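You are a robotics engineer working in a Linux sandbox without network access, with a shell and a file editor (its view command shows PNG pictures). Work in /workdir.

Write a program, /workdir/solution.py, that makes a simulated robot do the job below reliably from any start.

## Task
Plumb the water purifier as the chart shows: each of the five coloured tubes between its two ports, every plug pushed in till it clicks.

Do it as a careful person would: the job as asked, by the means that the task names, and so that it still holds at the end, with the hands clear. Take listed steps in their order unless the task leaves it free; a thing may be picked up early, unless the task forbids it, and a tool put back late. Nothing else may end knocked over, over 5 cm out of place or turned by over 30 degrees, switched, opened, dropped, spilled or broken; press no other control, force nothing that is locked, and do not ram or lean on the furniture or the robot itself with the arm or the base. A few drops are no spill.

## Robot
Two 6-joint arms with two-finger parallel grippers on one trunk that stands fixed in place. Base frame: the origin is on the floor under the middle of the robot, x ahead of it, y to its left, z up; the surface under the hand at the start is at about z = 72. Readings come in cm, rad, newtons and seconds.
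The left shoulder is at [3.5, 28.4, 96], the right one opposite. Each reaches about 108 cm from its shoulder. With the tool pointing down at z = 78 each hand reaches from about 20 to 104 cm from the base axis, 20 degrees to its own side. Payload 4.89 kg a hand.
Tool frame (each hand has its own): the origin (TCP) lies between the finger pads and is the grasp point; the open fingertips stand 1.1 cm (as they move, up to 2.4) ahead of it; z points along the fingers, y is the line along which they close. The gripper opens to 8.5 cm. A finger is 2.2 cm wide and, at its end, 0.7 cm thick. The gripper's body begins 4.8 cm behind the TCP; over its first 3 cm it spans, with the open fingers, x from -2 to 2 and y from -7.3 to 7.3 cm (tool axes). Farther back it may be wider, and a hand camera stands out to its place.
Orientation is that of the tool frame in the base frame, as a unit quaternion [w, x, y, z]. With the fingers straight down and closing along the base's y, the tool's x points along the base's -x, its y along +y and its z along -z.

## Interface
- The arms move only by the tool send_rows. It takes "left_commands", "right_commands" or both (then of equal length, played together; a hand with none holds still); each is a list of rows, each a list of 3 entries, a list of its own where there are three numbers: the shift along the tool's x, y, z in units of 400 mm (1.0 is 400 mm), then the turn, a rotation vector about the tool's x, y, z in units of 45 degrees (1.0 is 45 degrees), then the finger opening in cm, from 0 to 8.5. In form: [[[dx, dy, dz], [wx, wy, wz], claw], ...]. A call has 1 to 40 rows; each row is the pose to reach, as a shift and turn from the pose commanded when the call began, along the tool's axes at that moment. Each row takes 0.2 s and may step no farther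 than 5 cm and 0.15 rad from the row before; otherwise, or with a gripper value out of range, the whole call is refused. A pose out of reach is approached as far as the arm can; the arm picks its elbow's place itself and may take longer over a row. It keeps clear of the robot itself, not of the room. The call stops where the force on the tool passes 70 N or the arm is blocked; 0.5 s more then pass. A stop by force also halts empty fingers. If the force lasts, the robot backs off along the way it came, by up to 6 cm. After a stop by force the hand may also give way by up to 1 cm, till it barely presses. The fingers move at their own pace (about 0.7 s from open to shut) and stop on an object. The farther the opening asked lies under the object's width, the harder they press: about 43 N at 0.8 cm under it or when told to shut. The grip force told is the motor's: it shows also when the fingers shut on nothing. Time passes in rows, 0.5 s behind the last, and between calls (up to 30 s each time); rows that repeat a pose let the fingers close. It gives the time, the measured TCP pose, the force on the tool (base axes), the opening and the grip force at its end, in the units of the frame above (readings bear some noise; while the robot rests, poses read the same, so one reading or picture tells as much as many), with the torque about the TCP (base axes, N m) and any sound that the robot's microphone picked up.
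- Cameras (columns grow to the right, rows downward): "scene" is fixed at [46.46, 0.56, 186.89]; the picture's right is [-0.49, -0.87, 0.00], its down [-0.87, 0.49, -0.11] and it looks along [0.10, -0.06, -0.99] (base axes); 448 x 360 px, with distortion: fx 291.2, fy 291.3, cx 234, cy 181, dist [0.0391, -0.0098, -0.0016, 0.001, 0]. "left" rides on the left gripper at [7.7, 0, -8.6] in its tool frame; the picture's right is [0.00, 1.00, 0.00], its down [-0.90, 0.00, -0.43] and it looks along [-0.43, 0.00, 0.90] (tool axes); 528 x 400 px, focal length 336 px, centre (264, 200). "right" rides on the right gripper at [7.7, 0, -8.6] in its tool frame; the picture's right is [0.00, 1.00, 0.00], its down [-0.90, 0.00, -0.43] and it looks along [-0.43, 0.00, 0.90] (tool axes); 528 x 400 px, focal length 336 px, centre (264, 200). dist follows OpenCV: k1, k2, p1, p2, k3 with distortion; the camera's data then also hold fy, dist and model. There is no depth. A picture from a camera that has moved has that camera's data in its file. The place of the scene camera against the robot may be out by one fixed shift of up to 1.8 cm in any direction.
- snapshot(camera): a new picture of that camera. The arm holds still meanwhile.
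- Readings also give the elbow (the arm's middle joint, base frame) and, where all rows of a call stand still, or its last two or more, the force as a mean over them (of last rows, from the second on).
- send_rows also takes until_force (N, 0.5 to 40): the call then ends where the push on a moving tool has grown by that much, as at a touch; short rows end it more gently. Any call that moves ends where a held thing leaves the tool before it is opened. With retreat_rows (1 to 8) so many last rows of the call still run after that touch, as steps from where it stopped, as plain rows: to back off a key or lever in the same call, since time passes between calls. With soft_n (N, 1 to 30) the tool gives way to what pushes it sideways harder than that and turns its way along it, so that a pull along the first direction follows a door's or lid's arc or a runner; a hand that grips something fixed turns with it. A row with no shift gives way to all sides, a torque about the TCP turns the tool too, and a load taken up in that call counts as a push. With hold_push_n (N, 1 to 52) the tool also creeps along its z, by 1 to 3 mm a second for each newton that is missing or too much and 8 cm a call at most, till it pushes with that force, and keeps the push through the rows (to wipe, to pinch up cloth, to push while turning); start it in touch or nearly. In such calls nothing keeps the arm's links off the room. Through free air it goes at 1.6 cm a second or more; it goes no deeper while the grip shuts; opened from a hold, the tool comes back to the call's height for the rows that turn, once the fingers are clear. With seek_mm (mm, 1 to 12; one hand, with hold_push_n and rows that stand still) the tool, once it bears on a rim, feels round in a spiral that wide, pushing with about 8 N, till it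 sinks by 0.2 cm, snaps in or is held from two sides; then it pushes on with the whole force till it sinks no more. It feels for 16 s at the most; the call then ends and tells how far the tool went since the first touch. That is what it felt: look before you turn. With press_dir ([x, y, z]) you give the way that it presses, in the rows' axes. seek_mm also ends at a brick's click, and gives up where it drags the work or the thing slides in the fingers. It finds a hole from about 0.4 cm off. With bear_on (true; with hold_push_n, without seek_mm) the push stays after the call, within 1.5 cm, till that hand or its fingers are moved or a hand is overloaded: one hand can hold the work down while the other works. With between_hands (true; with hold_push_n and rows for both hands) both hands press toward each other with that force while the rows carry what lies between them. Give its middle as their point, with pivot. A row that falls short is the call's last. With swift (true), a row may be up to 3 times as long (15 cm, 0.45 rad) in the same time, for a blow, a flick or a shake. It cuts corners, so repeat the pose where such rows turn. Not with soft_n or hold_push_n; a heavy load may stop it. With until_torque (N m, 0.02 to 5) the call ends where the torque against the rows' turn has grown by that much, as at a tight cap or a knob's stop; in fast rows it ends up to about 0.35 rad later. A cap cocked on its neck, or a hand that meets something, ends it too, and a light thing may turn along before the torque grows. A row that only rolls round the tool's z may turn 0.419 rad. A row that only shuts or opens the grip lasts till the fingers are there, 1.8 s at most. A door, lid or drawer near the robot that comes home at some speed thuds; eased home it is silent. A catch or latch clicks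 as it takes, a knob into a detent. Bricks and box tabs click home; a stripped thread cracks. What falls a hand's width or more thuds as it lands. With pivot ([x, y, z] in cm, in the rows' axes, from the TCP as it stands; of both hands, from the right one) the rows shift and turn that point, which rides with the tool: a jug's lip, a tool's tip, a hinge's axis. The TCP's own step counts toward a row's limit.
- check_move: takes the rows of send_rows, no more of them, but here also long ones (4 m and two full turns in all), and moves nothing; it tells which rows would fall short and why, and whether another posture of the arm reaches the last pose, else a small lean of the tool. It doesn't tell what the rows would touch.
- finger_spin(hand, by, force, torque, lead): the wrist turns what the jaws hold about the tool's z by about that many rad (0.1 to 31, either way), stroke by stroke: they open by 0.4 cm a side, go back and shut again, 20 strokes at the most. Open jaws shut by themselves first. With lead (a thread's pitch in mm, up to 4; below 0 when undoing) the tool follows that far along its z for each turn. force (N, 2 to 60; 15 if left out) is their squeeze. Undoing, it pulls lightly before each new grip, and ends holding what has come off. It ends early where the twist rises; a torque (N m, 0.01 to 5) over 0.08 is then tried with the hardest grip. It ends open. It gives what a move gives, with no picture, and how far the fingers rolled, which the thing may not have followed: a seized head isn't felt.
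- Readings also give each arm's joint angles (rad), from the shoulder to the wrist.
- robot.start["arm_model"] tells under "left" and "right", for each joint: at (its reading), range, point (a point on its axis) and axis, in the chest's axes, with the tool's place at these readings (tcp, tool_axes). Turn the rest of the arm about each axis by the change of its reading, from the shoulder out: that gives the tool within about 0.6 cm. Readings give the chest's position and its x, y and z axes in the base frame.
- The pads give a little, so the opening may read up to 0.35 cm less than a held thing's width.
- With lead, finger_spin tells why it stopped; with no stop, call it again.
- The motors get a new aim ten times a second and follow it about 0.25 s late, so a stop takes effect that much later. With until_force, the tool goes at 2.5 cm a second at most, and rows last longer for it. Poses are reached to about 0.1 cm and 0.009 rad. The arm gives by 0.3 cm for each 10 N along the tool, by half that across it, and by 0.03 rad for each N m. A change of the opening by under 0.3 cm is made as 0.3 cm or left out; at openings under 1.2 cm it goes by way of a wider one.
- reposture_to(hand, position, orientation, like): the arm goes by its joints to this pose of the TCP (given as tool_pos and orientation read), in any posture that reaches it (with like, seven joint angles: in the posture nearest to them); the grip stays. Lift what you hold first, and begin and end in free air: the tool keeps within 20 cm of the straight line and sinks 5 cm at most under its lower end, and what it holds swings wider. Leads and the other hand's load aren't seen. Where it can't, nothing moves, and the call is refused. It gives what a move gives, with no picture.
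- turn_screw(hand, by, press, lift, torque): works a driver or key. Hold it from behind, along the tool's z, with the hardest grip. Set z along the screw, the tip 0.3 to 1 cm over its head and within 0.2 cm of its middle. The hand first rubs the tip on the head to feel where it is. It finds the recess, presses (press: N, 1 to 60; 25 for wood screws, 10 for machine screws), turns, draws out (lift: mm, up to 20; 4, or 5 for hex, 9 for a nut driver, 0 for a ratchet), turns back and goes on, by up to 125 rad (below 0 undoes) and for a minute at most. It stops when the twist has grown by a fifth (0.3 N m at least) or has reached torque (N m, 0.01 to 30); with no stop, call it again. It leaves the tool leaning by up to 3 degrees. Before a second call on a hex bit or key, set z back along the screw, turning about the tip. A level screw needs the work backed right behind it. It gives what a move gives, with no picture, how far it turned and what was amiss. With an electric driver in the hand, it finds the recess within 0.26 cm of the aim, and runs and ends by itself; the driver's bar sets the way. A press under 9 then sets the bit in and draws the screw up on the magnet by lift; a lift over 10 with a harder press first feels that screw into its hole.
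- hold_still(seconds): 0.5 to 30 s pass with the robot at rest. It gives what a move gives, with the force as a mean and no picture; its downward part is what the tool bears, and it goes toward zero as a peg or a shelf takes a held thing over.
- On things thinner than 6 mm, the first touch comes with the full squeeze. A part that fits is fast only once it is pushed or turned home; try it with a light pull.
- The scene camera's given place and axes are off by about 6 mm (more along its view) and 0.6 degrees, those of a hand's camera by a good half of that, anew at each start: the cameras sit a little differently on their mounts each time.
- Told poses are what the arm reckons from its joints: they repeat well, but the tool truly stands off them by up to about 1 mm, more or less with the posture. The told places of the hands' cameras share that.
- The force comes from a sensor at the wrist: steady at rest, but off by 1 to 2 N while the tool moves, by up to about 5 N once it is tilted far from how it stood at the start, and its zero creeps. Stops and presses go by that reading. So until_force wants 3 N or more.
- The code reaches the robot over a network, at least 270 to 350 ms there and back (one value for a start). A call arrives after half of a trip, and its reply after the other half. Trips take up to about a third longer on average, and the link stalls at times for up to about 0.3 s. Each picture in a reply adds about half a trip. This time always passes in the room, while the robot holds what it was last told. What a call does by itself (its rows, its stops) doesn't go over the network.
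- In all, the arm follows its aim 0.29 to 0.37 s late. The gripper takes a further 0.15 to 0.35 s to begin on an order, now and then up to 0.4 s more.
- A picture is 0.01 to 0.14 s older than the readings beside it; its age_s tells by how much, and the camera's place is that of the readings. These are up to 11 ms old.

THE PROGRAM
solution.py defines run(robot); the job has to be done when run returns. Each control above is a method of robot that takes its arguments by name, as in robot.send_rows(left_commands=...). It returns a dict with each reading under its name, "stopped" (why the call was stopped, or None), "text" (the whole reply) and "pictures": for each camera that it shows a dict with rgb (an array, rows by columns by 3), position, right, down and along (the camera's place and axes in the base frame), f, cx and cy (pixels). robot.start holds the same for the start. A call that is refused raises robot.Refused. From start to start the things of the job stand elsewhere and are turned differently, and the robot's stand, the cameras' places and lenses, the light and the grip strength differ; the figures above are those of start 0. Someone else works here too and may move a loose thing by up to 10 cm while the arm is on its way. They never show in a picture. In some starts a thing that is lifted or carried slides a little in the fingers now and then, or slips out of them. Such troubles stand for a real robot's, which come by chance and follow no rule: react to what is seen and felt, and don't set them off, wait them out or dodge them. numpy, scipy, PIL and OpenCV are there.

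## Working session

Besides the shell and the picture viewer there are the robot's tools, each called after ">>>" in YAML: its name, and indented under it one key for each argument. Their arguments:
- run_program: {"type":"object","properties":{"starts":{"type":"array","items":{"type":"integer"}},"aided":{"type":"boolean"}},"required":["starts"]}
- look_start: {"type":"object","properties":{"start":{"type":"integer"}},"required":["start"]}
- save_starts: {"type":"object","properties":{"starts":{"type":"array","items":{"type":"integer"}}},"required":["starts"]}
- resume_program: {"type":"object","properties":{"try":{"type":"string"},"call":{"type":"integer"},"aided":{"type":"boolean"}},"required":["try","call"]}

Start 0 reads:
time_s: 0.0
left_tool_pos: [52.43, 19.91, 106.12]
left_orientation: [0.001, 0.0, 1.0, 0.001]
left_wrist_force: [0.0, 0.0, 0.0]
left_moment: [0.0, 0.0, 0.0]
left_grip_width: 8.51
left_grip_force: 0.1
left_joint angles: [0.182, 0.03, 0.0, 1.751, 1.782, 1.573, 0.182]
left_elbow: [7.1, 41.08, 138.5]
right_tool_pos: [56.93, -30.78, 97.41]
right_orientation: [-0.001, 0.0, 1.0, 0.0]
right_wrist_force: [0.0, 0.0, 0.0]
right_moment: [0.0, 0.0, 0.0]
right_grip_width: 8.51
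right_grip_force: 0.1
right_joint angles: [-0.044, 0.115, 0.0, 1.892, 2.007, 1.571, -0.044]
right_elbow: [10.9, -41.5, 138.19]
chest position: [-0.02, -0.01, 96.0]
chest axes: [[1.0, 0.0004, 0.0], [-0.0004, 1.0, 0.0], [0.0, 0.0, 1.0]]
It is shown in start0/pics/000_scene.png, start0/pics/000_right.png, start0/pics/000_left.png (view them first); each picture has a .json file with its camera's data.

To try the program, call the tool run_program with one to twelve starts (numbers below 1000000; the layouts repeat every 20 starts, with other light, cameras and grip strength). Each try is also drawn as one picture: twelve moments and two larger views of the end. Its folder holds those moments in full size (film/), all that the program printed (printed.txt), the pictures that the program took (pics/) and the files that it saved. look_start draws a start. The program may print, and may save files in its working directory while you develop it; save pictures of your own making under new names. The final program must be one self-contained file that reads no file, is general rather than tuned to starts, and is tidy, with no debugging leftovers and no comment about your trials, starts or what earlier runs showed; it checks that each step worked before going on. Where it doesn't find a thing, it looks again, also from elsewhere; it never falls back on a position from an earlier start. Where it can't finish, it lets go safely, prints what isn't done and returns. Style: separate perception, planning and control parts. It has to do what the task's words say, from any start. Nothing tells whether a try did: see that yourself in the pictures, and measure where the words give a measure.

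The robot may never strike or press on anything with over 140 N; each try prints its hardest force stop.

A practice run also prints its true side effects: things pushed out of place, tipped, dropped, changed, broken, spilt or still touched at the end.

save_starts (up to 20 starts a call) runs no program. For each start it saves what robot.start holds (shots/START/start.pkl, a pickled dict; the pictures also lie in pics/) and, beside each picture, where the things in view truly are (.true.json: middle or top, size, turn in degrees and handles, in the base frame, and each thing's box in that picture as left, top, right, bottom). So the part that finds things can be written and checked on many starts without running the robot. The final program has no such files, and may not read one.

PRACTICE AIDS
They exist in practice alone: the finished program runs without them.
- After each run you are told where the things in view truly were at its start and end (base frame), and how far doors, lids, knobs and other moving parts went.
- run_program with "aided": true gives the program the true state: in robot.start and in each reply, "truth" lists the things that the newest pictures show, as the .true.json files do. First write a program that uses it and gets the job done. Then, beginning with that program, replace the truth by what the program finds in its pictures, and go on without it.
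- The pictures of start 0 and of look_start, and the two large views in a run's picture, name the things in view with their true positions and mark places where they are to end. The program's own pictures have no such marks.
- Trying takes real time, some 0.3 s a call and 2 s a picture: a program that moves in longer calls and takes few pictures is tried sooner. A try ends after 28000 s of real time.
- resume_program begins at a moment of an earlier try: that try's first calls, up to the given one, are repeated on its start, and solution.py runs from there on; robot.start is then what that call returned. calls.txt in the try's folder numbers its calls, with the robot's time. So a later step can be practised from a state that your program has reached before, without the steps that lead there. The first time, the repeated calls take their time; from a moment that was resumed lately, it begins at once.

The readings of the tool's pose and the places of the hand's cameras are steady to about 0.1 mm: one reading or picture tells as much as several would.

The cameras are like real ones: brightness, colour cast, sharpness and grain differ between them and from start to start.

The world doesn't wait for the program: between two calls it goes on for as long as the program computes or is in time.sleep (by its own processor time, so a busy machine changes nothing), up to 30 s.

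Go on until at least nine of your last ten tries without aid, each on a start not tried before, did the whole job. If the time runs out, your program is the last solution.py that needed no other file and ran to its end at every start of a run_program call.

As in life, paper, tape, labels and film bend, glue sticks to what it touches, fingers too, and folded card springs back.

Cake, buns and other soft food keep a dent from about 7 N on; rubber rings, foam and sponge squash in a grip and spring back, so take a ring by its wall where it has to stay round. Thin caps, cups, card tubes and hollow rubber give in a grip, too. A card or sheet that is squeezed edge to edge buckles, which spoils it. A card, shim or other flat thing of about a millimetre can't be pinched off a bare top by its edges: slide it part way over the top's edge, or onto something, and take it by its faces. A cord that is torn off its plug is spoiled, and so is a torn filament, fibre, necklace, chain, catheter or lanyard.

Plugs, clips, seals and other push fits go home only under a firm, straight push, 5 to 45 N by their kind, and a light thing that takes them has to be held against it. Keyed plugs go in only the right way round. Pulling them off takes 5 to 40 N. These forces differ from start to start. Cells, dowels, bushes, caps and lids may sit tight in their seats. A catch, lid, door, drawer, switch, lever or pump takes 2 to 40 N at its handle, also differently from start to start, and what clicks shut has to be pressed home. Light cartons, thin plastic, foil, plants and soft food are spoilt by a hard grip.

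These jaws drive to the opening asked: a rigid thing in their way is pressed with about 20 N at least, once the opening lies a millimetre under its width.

```bash
cd /workdir; ls -laR . | head -50; for f in start0/pics/*.json; do echo $f; cat $f; echo; done; nproc; python3 -c "import cv2, scipy, numpy; print(cv2.__version__, scipy.__version__, numpy.__version__)"; pip list 2>/dev/null
```

```text
.:
total 16
drwxr-xr-x  4 agent agent 4096 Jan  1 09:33 .
drwxr-xr-x 22 root  root  4096 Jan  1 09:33 ..
drwxr-xr-x  2 agent agent 4096 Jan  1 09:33 pics
drwxr-xr-x  3 agent agent 4096 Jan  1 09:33 start0

./pics:
total 8
drwxr-xr-x 2 agent agent 4096 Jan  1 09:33 .
drwxr-xr-x 4 agent agent 4096 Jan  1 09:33 ..

./start0:
total 12
drwxr-xr-x 3 agent agent 4096 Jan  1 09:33 .
drwxr-xr-x 4 agent agent 4096 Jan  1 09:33 ..
drwxr-xr-x 2 agent agent 4096 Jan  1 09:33 pics

./start0/pics:
total 760
drwxr-xr-x 2 agent agent   4096 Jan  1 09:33 .
drwxr-xr-x 3 agent agent   4096 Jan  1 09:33 ..
-rw-r--r-- 1 agent agent    193 Jan  1  1970 000_left.json
-rw-r--r-- 1 agent agent 260867 Jan  1  1970 000_left.png
-rw-r--r-- 1 agent agent    193 Jan  1  1970 000_right.json
-rw-r--r-- 1 agent agent 240715 Jan  1  1970 000_right.png
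-rw-r--r-- 1 agent agent    271 Jan  1  1970 000_scene.json
-rw-r--r-- 1 agent agent 251637 Jan  1  1970 000_scene.png
start0/pics/000_left.json
{"position": [44.83, 19.97, 114.71], "right": [-0.0018, 1.0, 0.0015], "down": [0.9021, 0.0009, 0.4316], "along": [0.4316, 0.0021, -0.9021], "f": 336.2, "cx": 264.0, "cy": 200.0, "age_s": 0.026}
start0/pics/000_right.json
{"position": [49.21, -30.73, 105.95], "right": [-0.0015, 1.0, 0.0003], "down": [0.9035, 0.0013, 0.4287], "along": [0.4287, 0.001, -0.9035], "f": 336.2, "cx": 264.0, "cy": 200.0, "age_s": 0.045}
start0/pics/000_scene.json
{"position": [46.46, 0.56, 186.89], "right": [-0.4916, -0.8708, 0.0], "down": [-0.8651, 0.4884, -0.114], "along": [0.0993, -0.056, -0.9935], "f": 291.2, "cx": 234.0, "cy": 181.0, "fy": 291.3, "dist": [0.0391, -0.0098, -0.0016, 0.001, 0], "model": "radial", "age_s": 0.03}
2
4.12.0 1.16.1 2.3.5
```

View /workdir/start0/pics/000_scene.png

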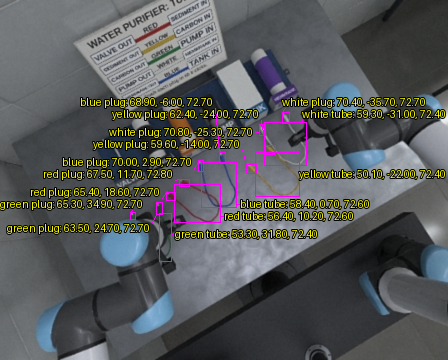

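View /workdir/start0/pics/000_right.png

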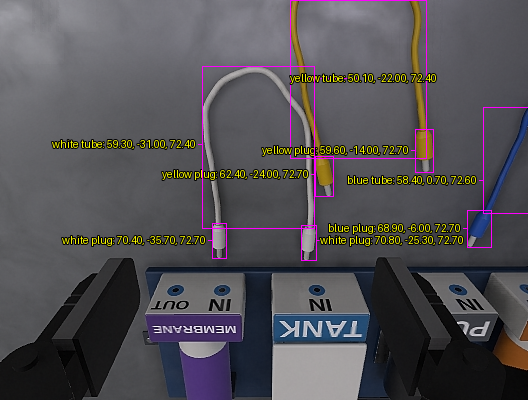

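View /workdir/start0/pics/000_left.png

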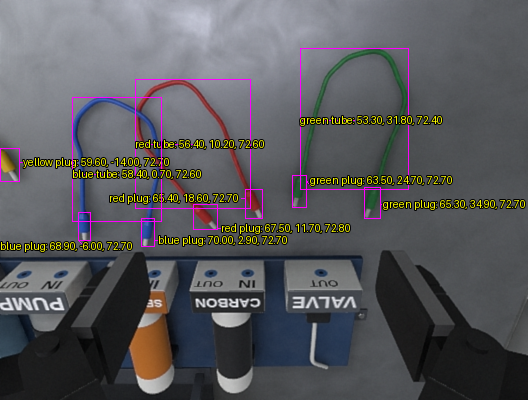

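>>> save_starts:
  starts: [0,1,2,3,4,5,6,7,8,9,10,11,12,13,14,15,16,17,18,19]

```text
shots/0: start.pkl, pics/000_scene.true.json, pics/000_right.true.json, pics/000_left.true.json
shots/1: start.pkl, pics/000_scene.true.json, pics/000_right.true.json, pics/000_left.true.json
shots/2: start.pkl, pics/000_scene.true.json, pics/000_right.true.json, pics/000_left.true.json
shots/3: start.pkl, pics/000_scene.true.json, pics/000_right.true.json, pics/000_left.true.json
shots/4: start.pkl, pics/000_scene.true.json, pics/000_right.true.json, pics/000_left.true.json
shots/5: start.pkl, pics/000_scene.true.json, pics/000_right.true.json, pics/000_left.true.json
shots/6: start.pkl, pics/000_scene.true.json, pics/000_right.true.json, pics/000_left.true.json
shots/7: start.pkl, pics/000_scene.true.json, pics/000_right.true.json, pics/000_left.true.json
shots/8: start.pkl, pics/000_scene.true.json, pics/000_right.true.json, pics/000_left.true.json
shots/9: start.pkl, pics/000_scene.true.json, pics/000_right.true.json, pics/000_left.true.json
shots/10: start.pkl, pics/000_scene.true.json, pics/000_right.true.json, pics/000_left.true.json
shots/11: start.pkl, pics/000_scene.true.json, pics/000_right.true.json, pics/000_left.true.json
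shots/12: start.pkl, pics/000_scene.true.json, pics/000_right.true.json, pics/000_left.true.json
shots/13: start.pkl, pics/000_scene.true.json, pics/000_right.true.json, pics/000_left.true.json
shots/14: start.pkl, pics/000_scene.true.json, pics/000_right.true.json, pics/000_left.true.json
shots/15: start.pkl, pics/000_scene.true.json, pics/000_right.true.json, pics/000_left.true.json
shots/16: start.pkl, pics/000_scene.true.json, pics/000_right.true.json, pics/000_left.true.json
shots/17: start.pkl, pics/000_scene.true.json, pics/000_right.true.json, pics/000_left.true.json
shots/18: start.pkl, pics/000_scene.true.json, pics/000_right.true.json, pics/000_left.true.json
shots/19: start.pkl, pics/000_scene.true.json, pics/000_right.true.json, pics/000_left.true.json
```

```bash
cd /workdir; mkdir -p v; cat > sheet.py <<'E'
import cv2,numpy as np,pickle,sys
def load(s): return pickle.load(open(f'shots/{s}/start.pkl','rb'))
for g in range(0,20,4):
    ims=[]
    for s in range(g,g+4):
        im=load(s)['pictures']['scene']['rgb'][...,::-1]
        im=cv2.resize(im,None,fx=2,fy=2,interpolation=cv2.INTER_CUBIC)
        cv2.putText(im,str(s),(10,30),0,1,(0,255,255),2)
        ims.append(im)
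    h=max(i.shape[0] for i in ims); w=max(i.shape[1] for i in ims)
    ims=[cv2.copyMakeBorder(i,0,h-i.shape[0],0,w-i.shape[1],0) for i in ims]
    cv2.imwrite(f'v/scene{g}.png',np.vstack([np.hstack(ims[:2]),np.hstack(ims[2:])]))
for s in range(20):
    d=load(s); p=d['pictures']['scene']
    print(s,p['rgb'].shape,p['position'],p['along'],p['f'],d['left_tool_pos'],d['right_tool_pos'],d['left_orientation'],d['chest position'],d['pictures']['left']['f'],d['pictures']['left']['rgb'].shape, 'dist' in d['pictures']['left'])
E
python3 sheet.py
```

```text
0 (360, 448, 3) [ 46.46   0.56 186.89] [ 0.0993 -0.056  -0.9935] 291.2 [52.43, 19.91, 106.12] [56.93, -30.78, 97.41] [0.001, 0.0, 1.0, 0.001] [-0.02, -0.01, 96.0] 336.2 (400, 528, 3) False
1 (360, 448, 3) [ 64.53  -7.09 187.17] [ 0.1686  0.0877 -0.9818] 351.7 [51.26, 31.77, 100.91] [57.22, -19.1, 101.16] [0.0, 0.0, 1.0, 0.0] [0.01, 0.01, 96.0] 336.2 (400, 528, 3) False
2 (360, 448, 3) [ 54.41   5.47 186.38] [ 0.0529 -0.1743 -0.9833] 313.1 [62.55, 19.95, 98.88] [62.38, -34.86, 103.09] [0.0, -0.001, 1.0, 0.0] [0.01, 0.0, 95.99] 336.2 (400, 528, 3) False
3 (360, 448, 3) [ 52.29   1.48 185.54] [ 0.1896  0.0579 -0.9802] 329.0 [66.82, 32.84, 103.4] [67.66, -30.81, 100.45] [0.0, 0.0, 1.0, 0.0] [0.0, -0.01, 96.0] 336.2 (400, 528, 3) False
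4 (360, 448, 3) [ 37.81 -97.51 111.48] [ 0.3435  0.8893 -0.3019] 369.5 [54.49, 13.29, 100.14] [60.23, -34.71, 101.8] [0.0, 0.0, 1.0, 0.0] [-0.01, -0.0, 96.01] 336.2 (400, 528, 3) False
5 (360, 448, 3) [ 44.2  -87.46 113.48] [ 0.32    0.8806 -0.3495] 369.2 [61.64, 32.65, 104.4] [66.83, -28.99, 100.67] [0.0, 0.0, 1.0, 0.0] [0.01, -0.0, 96.01] 336.2 (400, 528, 3) False
6 (360, 448, 3) [ 57.13  -4.84 188.28] [ 0.1324 -0.0021 -0.9912] 383.3 [54.46, 24.13, 99.95] [54.51, -28.03, 98.12] [0.001, 0.0, 1.0, 0.0] [0.01, -0.0, 96.03] 336.2 (400, 528, 3) False
7 (360, 448, 3) [ 41.15 -95.11 118.7 ] [ 0.356   0.8453 -0.3985] 382.8 [54.09, 14.77, 102.77] [60.93, -24.52, 101.89] [0.0, -0.002, 1.0, 0.0] [-0.01, 0.01, 96.01] 336.2 (400, 528, 3) False
8 (360, 448, 3) [ 54.4  -86.51 117.08] [ 0.3244  0.8853 -0.3331] 371.0 [56.69, 25.57, 96.19] [54.44, -13.59, 105.01] [0.0, 0.0, 1.0, 0.0] [-0.01, 0.01, 95.99] 336.2 (400, 528, 3) False
9 (360, 448, 3) [ 41.26 -92.95 124.72] [ 0.3453  0.8149 -0.4656] 384.1 [56.21, 20.31, 104.68] [59.07, -31.79, 101.99] [0.0, 0.0, 1.0, -0.001] [-0.01, 0.0, 95.97] 336.2 (400, 528, 3) False
10 (360, 448, 3) [ 50.2  -81.51 112.44] [ 0.3796  0.8796 -0.2867] 375.7 [67.42, 43.1, 103.63] [54.87, -11.33, 103.85] [0.001, 0.0, 1.0, 0.0] [-0.0, 0.0, 95.98] 336.2 (400, 528, 3) False
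11 (360, 448, 3) [ 34.34 -11.19 219.9 ] [ 0.1797  0.0566 -0.9821] 456.4 [73.38, 30.4, 96.72] [57.53, -19.45, 98.7] [0.0, 0.0, 1.0, 0.0] [-0.02, 0.01, 96.02] 336.2 (400, 528, 3) False
12 (360, 448, 3) [ 46.15  32.21 216.62] [ 0.1895 -0.2682 -0.9446] 493.4 [52.61, 27.74, 100.4] [65.11, -22.28, 105.59] [0.0, 0.0, 1.0, 0.0] [-0.02, -0.0, 96.01] 336.2 (400, 528, 3) False
13 (360, 448, 3) [ 54.43  -2.67 185.41] [ 0.2117 -0.0658 -0.9751] 330.6 [64.03, 25.13, 105.98] [68.5, -30.78, 105.88] [0.0, 0.0, 1.0, 0.0] [0.01, -0.01, 95.99] 336.2 (400, 528, 3) False
14 (360, 448, 3) [ 68.76   7.48 187.86] [ 0.1054 -0.0801 -0.9912] 356.7 [59.2, 27.96, 105.67] [54.4, -26.28, 97.83] [0.0, 0.001, 1.0, 0.0] [0.0, 0.01, 96.0] 336.2 (400, 528, 3) False
15 (360, 448, 3) [ 59.52 -39.57 183.68] [ 0.0904  0.271  -0.9583] 397.7 [53.12, 17.85, 99.91] [57.59, -37.06, 95.7] [0.0, 0.0, 1.0, 0.0] [0.03, 0.01, 95.99] 336.2 (400, 528, 3) False
16 (360, 448, 3) [ 62.37   0.39 189.87] [ 0.0732 -0.0336 -0.9968] 309.2 [70.99, 20.59, 97.73] [69.27, -31.23, 100.05] [0.001, -0.001, 1.0, 0.0] [-0.01, 0.0, 96.0] 336.2 (400, 528, 3) False
17 (360, 448, 3) [ 40.48  43.47 213.05] [ 0.1859 -0.3221 -0.9283] 493.4 [51.65, 21.79, 96.8] [64.86, -24.0, 95.77] [0.0, 0.0, 1.0, 0.0] [0.02, 0.01, 96.01] 336.2 (400, 528, 3) False
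18 (360, 448, 3) [ 53.83 -76.74 148.47] [ 0.268   0.7152 -0.6455] 419.7 [70.0, 34.85, 102.21] [55.8, -29.92, 99.47] [0.0, 0.0, 1.0, 0.0] [0.01, 0.01, 96.0] 336.2 (400, 528, 3) False
19 (360, 448, 3) [ 66.97  -0.62 186.53] [ 0.0906 -0.0396 -0.9951] 310.9 [63.75, 27.45, 101.47] [50.3, -24.79, 104.21] [0.0, 0.0, 1.0, 0.0] [-0.01, -0.01, 96.0] 336.2 (400, 528, 3) False
```

View /workdir/v/scene0.png

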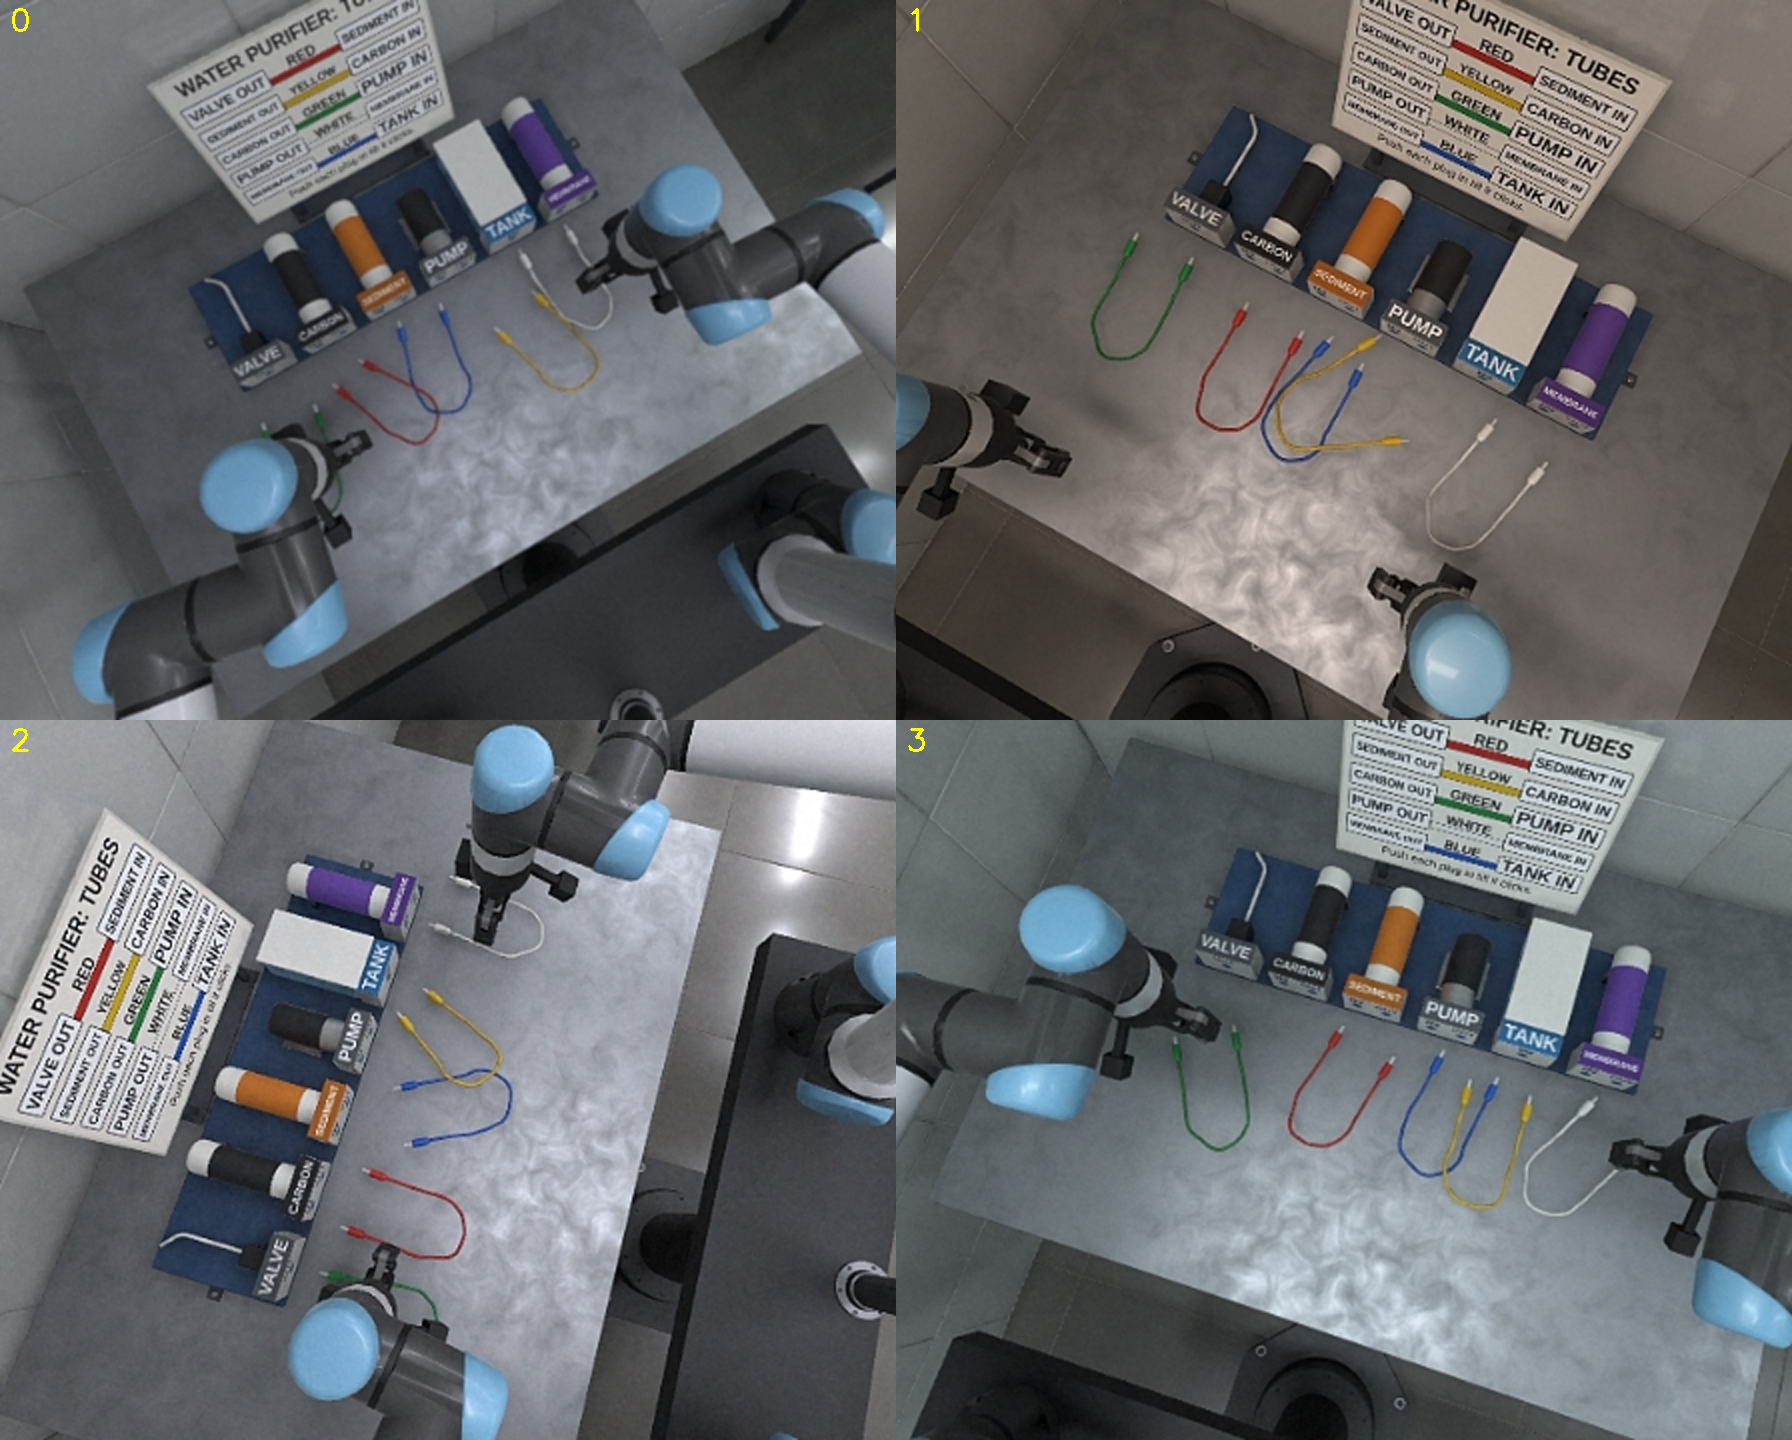

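View /workdir/v/scene4.png

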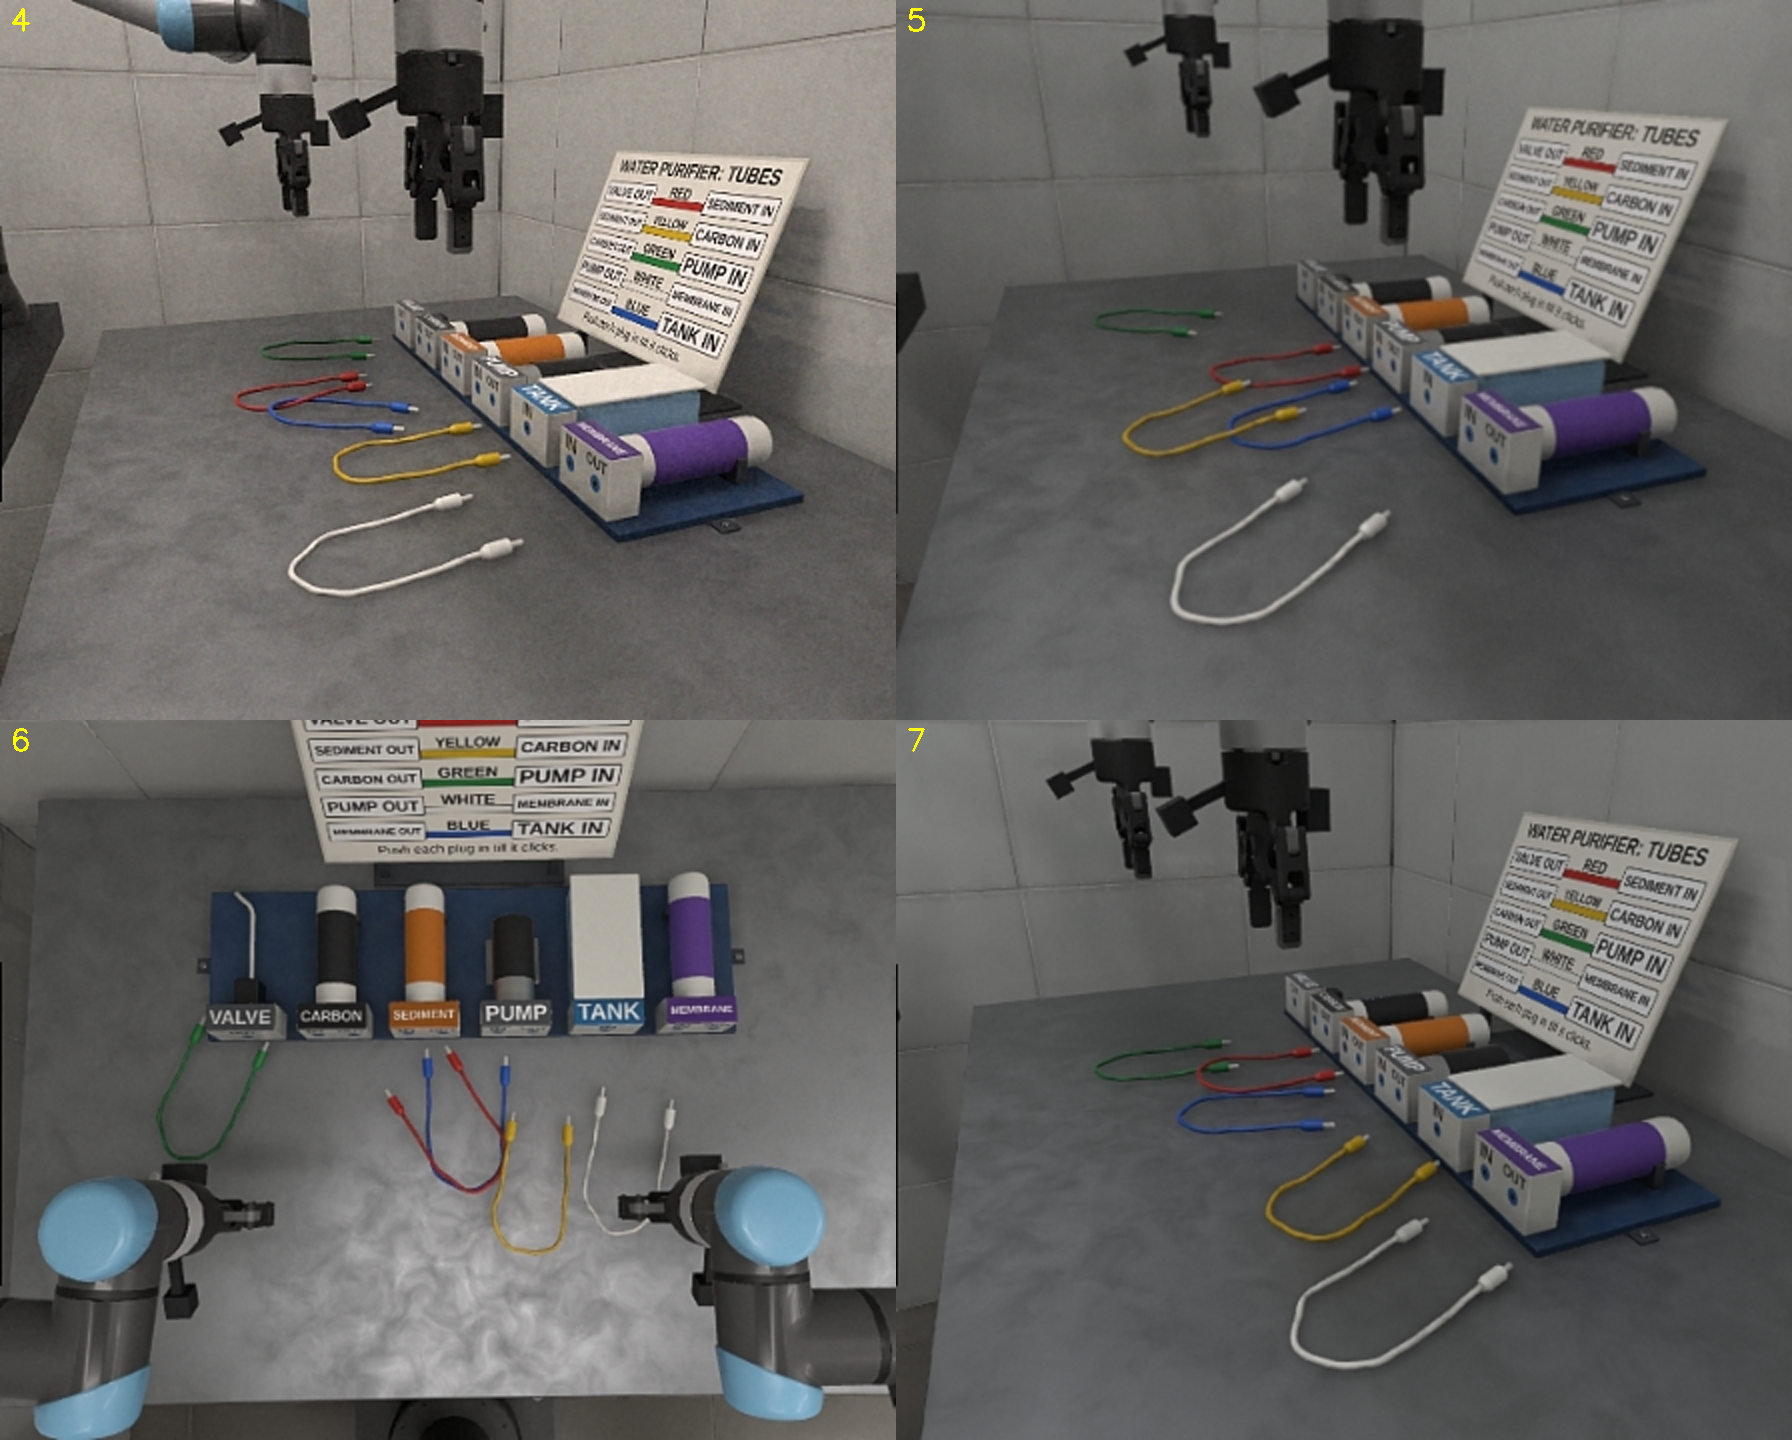

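View /workdir/v/scene12.png

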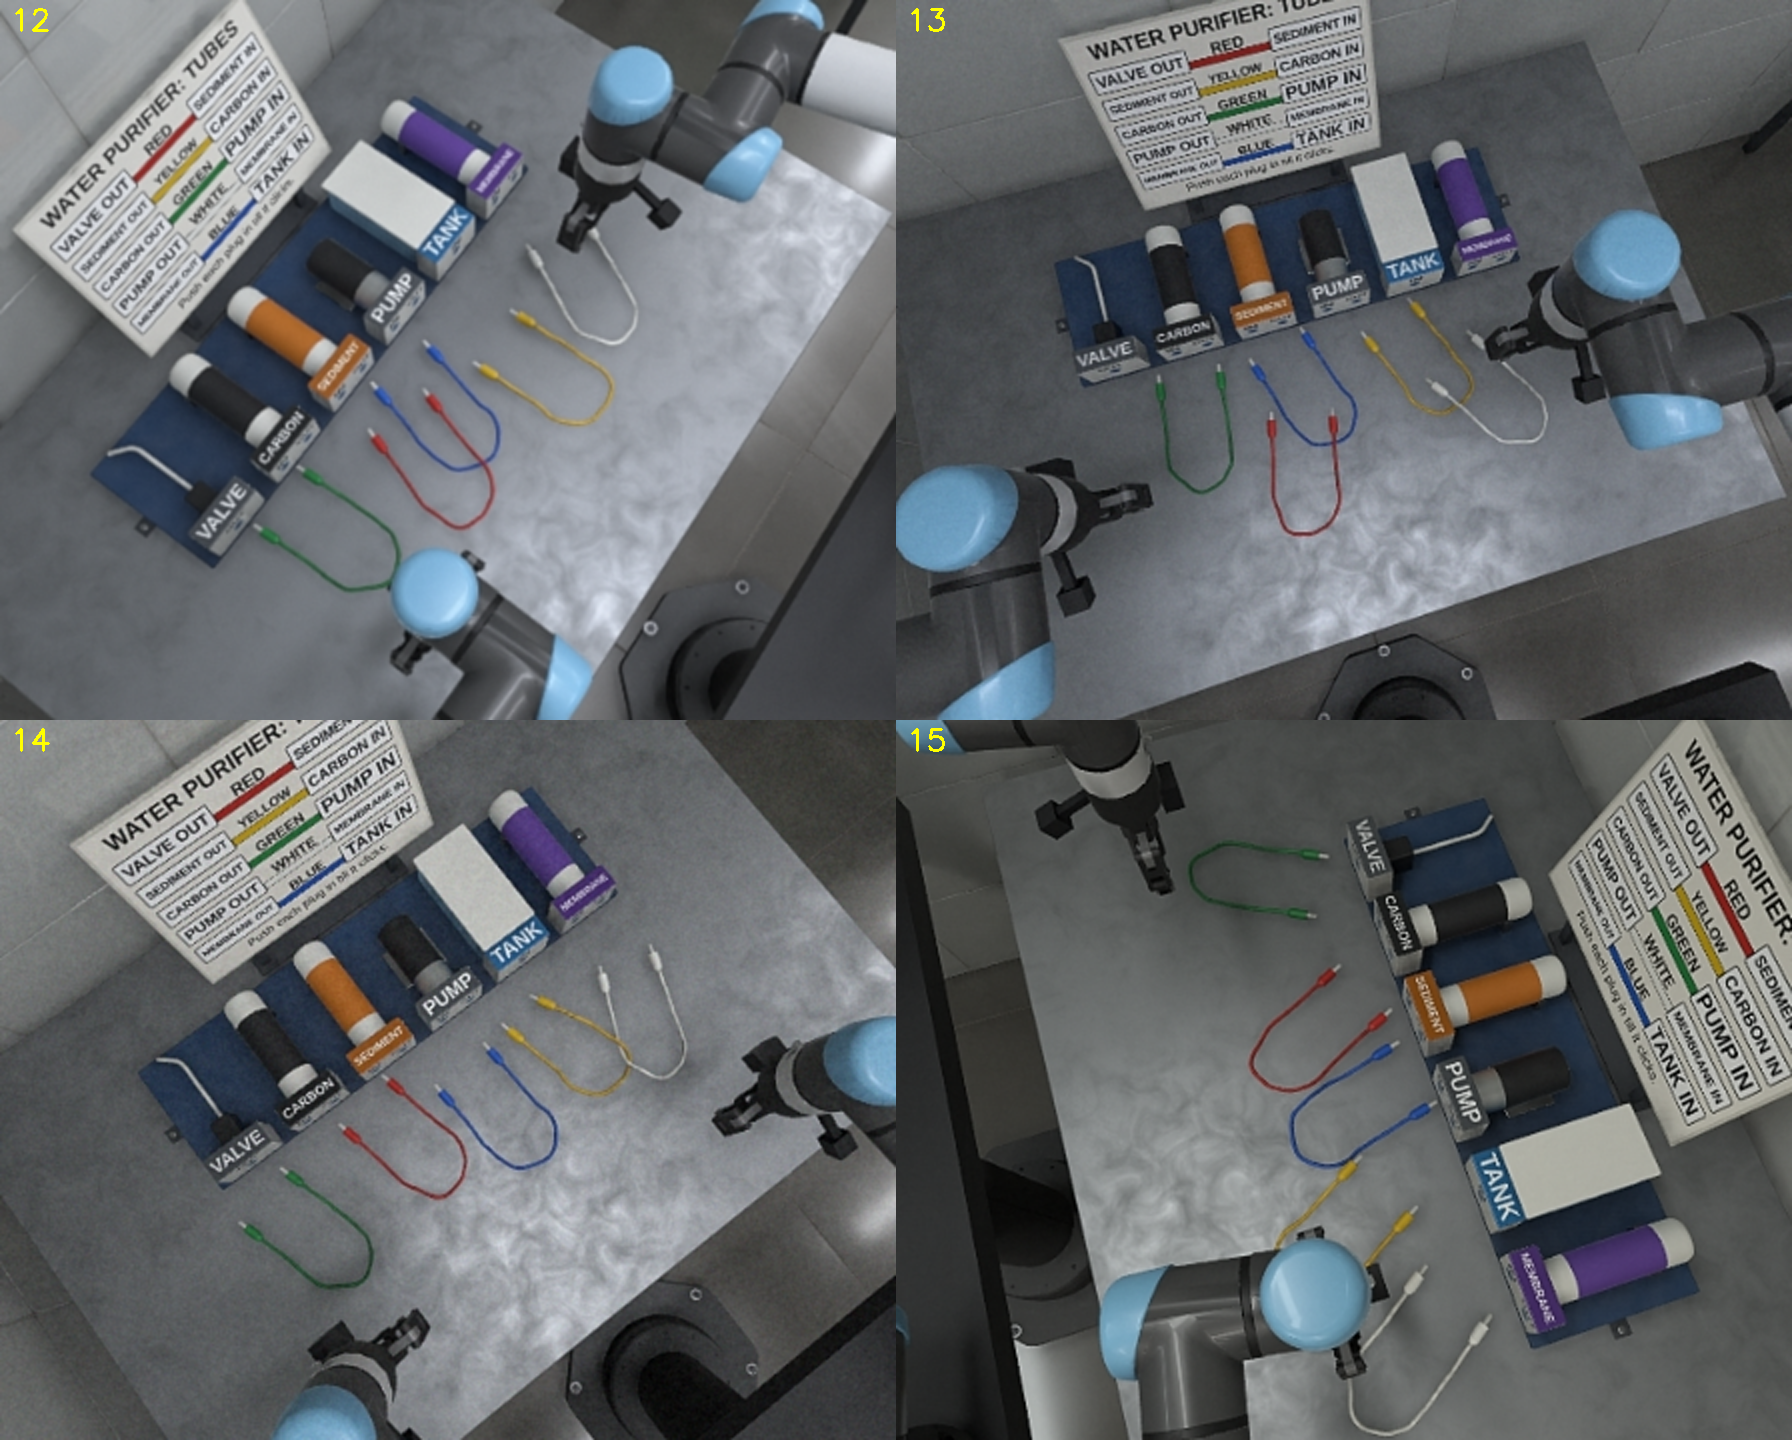

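```bash
cd /workdir; cat > sheet2.py <<'E'
import cv2,numpy as np,pickle,sys,json
def load(s): return pickle.load(open(f'shots/{s}/start.pkl','rb'))
ims=[]
for s in [8,9,10,11,16,17,18,19]:
    im=load(s)['pictures']['scene']['rgb'][...,::-1].copy()
    cv2.putText(im,str(s),(10,30),0,1,(0,255,255),2)
    ims.append(im)
cv2.imwrite('v/rest.png',np.vstack([np.hstack(ims[:4]),np.hstack(ims[4:])]))
for s in range(20):
    T={}
    for c in ['scene','left','right']:
        for t in json.load(open(f'shots/{s}/pics/000_{c}.true.json'))['things']:
            T[(t['name'],tuple(t['centre']))]=t
    print(s,' '.join(f"{k[0][0]}({t['centre'][0]:.0f},{t['centre'][1]:.0f},{t['centre'][2]:.1f};{t['yaw']+90:.0f},{t['tilt']})" for k,t in T.items() if 'plug' in k[0]), {k[0] for k in T if 'plug' not in k[0] and 'tube' not in k[0]} or '')
E
python3 sheet2.py
```

```text
0 r(65,19,72.7;21,90) r(68,12,72.8;35,85) y(60,-14,72.7;16,90) y(62,-24,72.7;16,90) g(65,35,72.7;-10,90) g(64,25,72.7;-10,90) w(71,-25,72.7;-2,90) w(70,-36,72.7;-2,90) b(70,3,72.7;-15,90) b(69,-6,72.7;-10,90) 
1 r(81,25,72.7;0,90) r(81,15,72.7;0,90) y(87,4,72.7;-29,90) y(75,-7,72.8;-57,88) g(83,47,72.7;4,90) g(84,37,72.7;5,90) w(83,-19,72.7;-13,90) w(81,-30,72.7;-13,90) b(83,10,72.7;-14,90) b(81,3,72.7;1,90) 
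2 r(72,15,72.7;-3,90) r(72,5,72.7;-3,90) y(75,-24,72.8;-35,89) y(72,-30,72.7;-22,90) g(72,33,72.7;8,90) g(73,23,72.7;8,90) w(74,-43,72.7;-6,90) w(73,-53,72.7;-6,90) b(66,-3,72.7;28,90) b(71,-12,72.7;28,90) 
3 r(79,16,72.7;-15,90) r(76,6,72.7;-15,90) y(76,-8,72.8;1,89) y(77,-18,72.7;0,90) g(69,42,72.7;29,90) g(74,33,72.7;29,90) w(80,-28,72.7;-29,90) w(75,-37,72.7;-29,90) b(80,-2,72.7;-11,90) b(78,-12,72.7;-10,90) 
4 r(62,13,72.7;-5,90) r(62,8,72.8;17,85) y(71,-14,72.7;-1,90) y(70,-24,72.7;-2,90) g(69,34,72.7;-20,90) g(66,24,72.7;-20,90) w(62,-32,72.7;6,90) w(63,-42,72.7;6,90) b(65,-3,72.7;-43,90) b(61,-10,72.7;-32,90) 
5 r(76,15,72.7;4,90) r(77,4,72.7;4,90) y(60,4,72.8;25,90) y(65,-6,72.8;20,86) g(62,38,72.7;-34,90) g(57,30,72.7;-34,90) w(60,-24,72.7;34,90) w(66,-32,72.7;34,90) b(74,-0,72.7;11,90) b(76,-10,72.7;12,90) 
6 r(70,7,72.8;34,87) r(76,-2,72.8;29,88) y(66,-11,72.9;-12,81) y(65,-19,72.7;-4,90) g(81,36,72.7;-24,90) g(77,27,72.7;-24,90) w(69,-24,72.7;-11,90) w(67,-34,72.7;-11,90) b(76,2,72.7;2,90) b(74,-10,72.7;-3,90) 
7 r(76,14,72.7;0,90) r(76,3,72.7;0,90) y(72,-18,72.7;29,90) y(77,-27,72.7;29,90) g(64,23,72.7;-8,90) g(63,13,72.7;-8,90) w(70,-37,72.7;21,90) w(74,-46,72.7;21,90) b(73,-1,72.7;-21,90) b(69,-11,72.7;-21,90) 
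8 r(87,29,72.7;-15,90) r(84,19,72.7;-15,90) y(83,-7,72.7;-16,90) y(79,-17,72.7;-16,90) g(81,35,72.7;-10,90) g(81,26,72.8;-2,89) w(73,-8,72.8;39,86) w(79,-22,72.7;13,90) b(85,11,72.7;-23,90) b(81,1,72.7;-23,90) 
9 r(75,15,72.7;-31,90) r(70,6,72.7;-31,90) y(68,-18,72.7;24,90) y(72,-28,72.7;24,90) g(59,21,72.7;1,90) g(59,10,72.8;1,87) w(63,-34,72.7;33,90) w(69,-42,72.7;33,90) b(77,4,72.7;-3,90) b(76,-7,72.7;-3,90) 
10 r(82,30,72.7;-33,90) r(72,19,72.8;-51,88) y(83,1,72.7;6,90) y(84,-11,72.7;1,90) g(72,40,72.7;11,90) g(74,30,72.7;16,90) w(74,-4,72.8;58,86) w(85,-15,72.7;38,90) b(86,16,72.7;10,90) b(87,6,72.7;10,90) 
11 r(60,23,72.7;21,90) r(63,14,72.8;25,87) y(64,-10,72.7;-21,90) y(61,-20,72.7;-21,90) g(62,40,72.7;-24,90) g(58,31,72.7;-24,90) w(67,-34,72.7;0,90) w(67,-44,72.7;0,90) b(68,6,72.7;-32,90) b(62,-3,72.7;-31,90) 
12 r(77,11,72.7;-17,90) r(74,1,72.8;-17,88) y(70,-7,72.7;2,90) y(70,-18,72.7;2,90) g(82,32,72.7;2,90) g(82,21,72.7;2,90) w(75,-27,72.7;-26,90) w(70,-37,72.7;-26,90) b(81,5,72.7;-14,90) b(78,-5,72.7;-14,90) 
13 r(74,6,72.7;-13,90) r(71,-4,72.8;-13,88) y(83,-14,72.7;20,90) y(86,-24,72.7;20,90) g(86,22,72.7;-6,90) g(84,12,72.7;-6,90) w(72,-23,72.8;33,87) w(78,-32,72.7;30,90) b(84,6,72.7;17,90) b(87,-4,72.7;17,90) 
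14 r(85,19,72.7;12,90) r(87,9,72.7;12,90) y(82,-12,72.7;12,90) y(83,-19,72.8;26,86) g(82,40,72.7;16,90) g(85,30,72.7;16,90) w(80,-29,72.8;-24,91) w(77,-38,72.7;-20,90) b(80,3,72.7;3,90) b(81,-7,72.7;4,90) 
15 r(70,9,72.7;26,90) r(76,-0,72.7;25,90) y(64,-20,72.7;29,90) y(70,-29,72.7;29,90) g(74,29,72.7;-28,90) g(70,20,72.7;-28,90) w(68,-37,72.7;34,90) w(74,-46,72.7;34,90) b(75,-5,72.7;15,90) b(77,-15,72.7;14,90) 
16 r(73,15,72.7;15,90) r(77,5,72.7;15,90) y(71,-7,72.7;-26,90) y(65,-16,72.7;-26,90) g(86,41,72.7;-23,90) g(82,31,72.7;-23,90) w(74,-24,72.7;-31,90) w(68,-32,72.7;-31,90) b(80,-8,72.8;-10,91) b(78,-18,72.7;-10,90) 
17 r(72,25,72.7;11,90) r(73,18,72.7;25,90) y(76,-10,72.7;-15,90) y(74,-20,72.7;-14,90) g(71,40,72.7;11,90) g(73,30,72.7;11,90) w(63,-18,72.7;-2,90) w(63,-28,72.7;-2,90) b(71,3,72.7;-23,90) b(70,0,72.7;5,90) 
18 r(66,9,72.8;37,87) r(72,0,72.7;36,90) y(72,-10,72.7;-1,90) y(70,-22,72.8;-10,86) g(76,42,72.7;-26,90) g(71,32,72.7;-26,90) w(79,-20,72.7;-12,90) w(77,-30,72.7;-11,90) b(79,14,72.7;1,90) b(79,3,72.7;1,90) 
19 r(76,16,72.7;10,90) r(78,12,73.4;36,91) y(79,-16,72.7;3,90) y(79,-27,72.7;3,90) g(86,35,72.7;-3,90) g(86,25,72.7;-3,90) w(86,-40,72.7;32,90) w(92,-49,72.7;32,90) b(84,9,72.7;-22,90) b(80,-2,72.7;-24,90) 
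```

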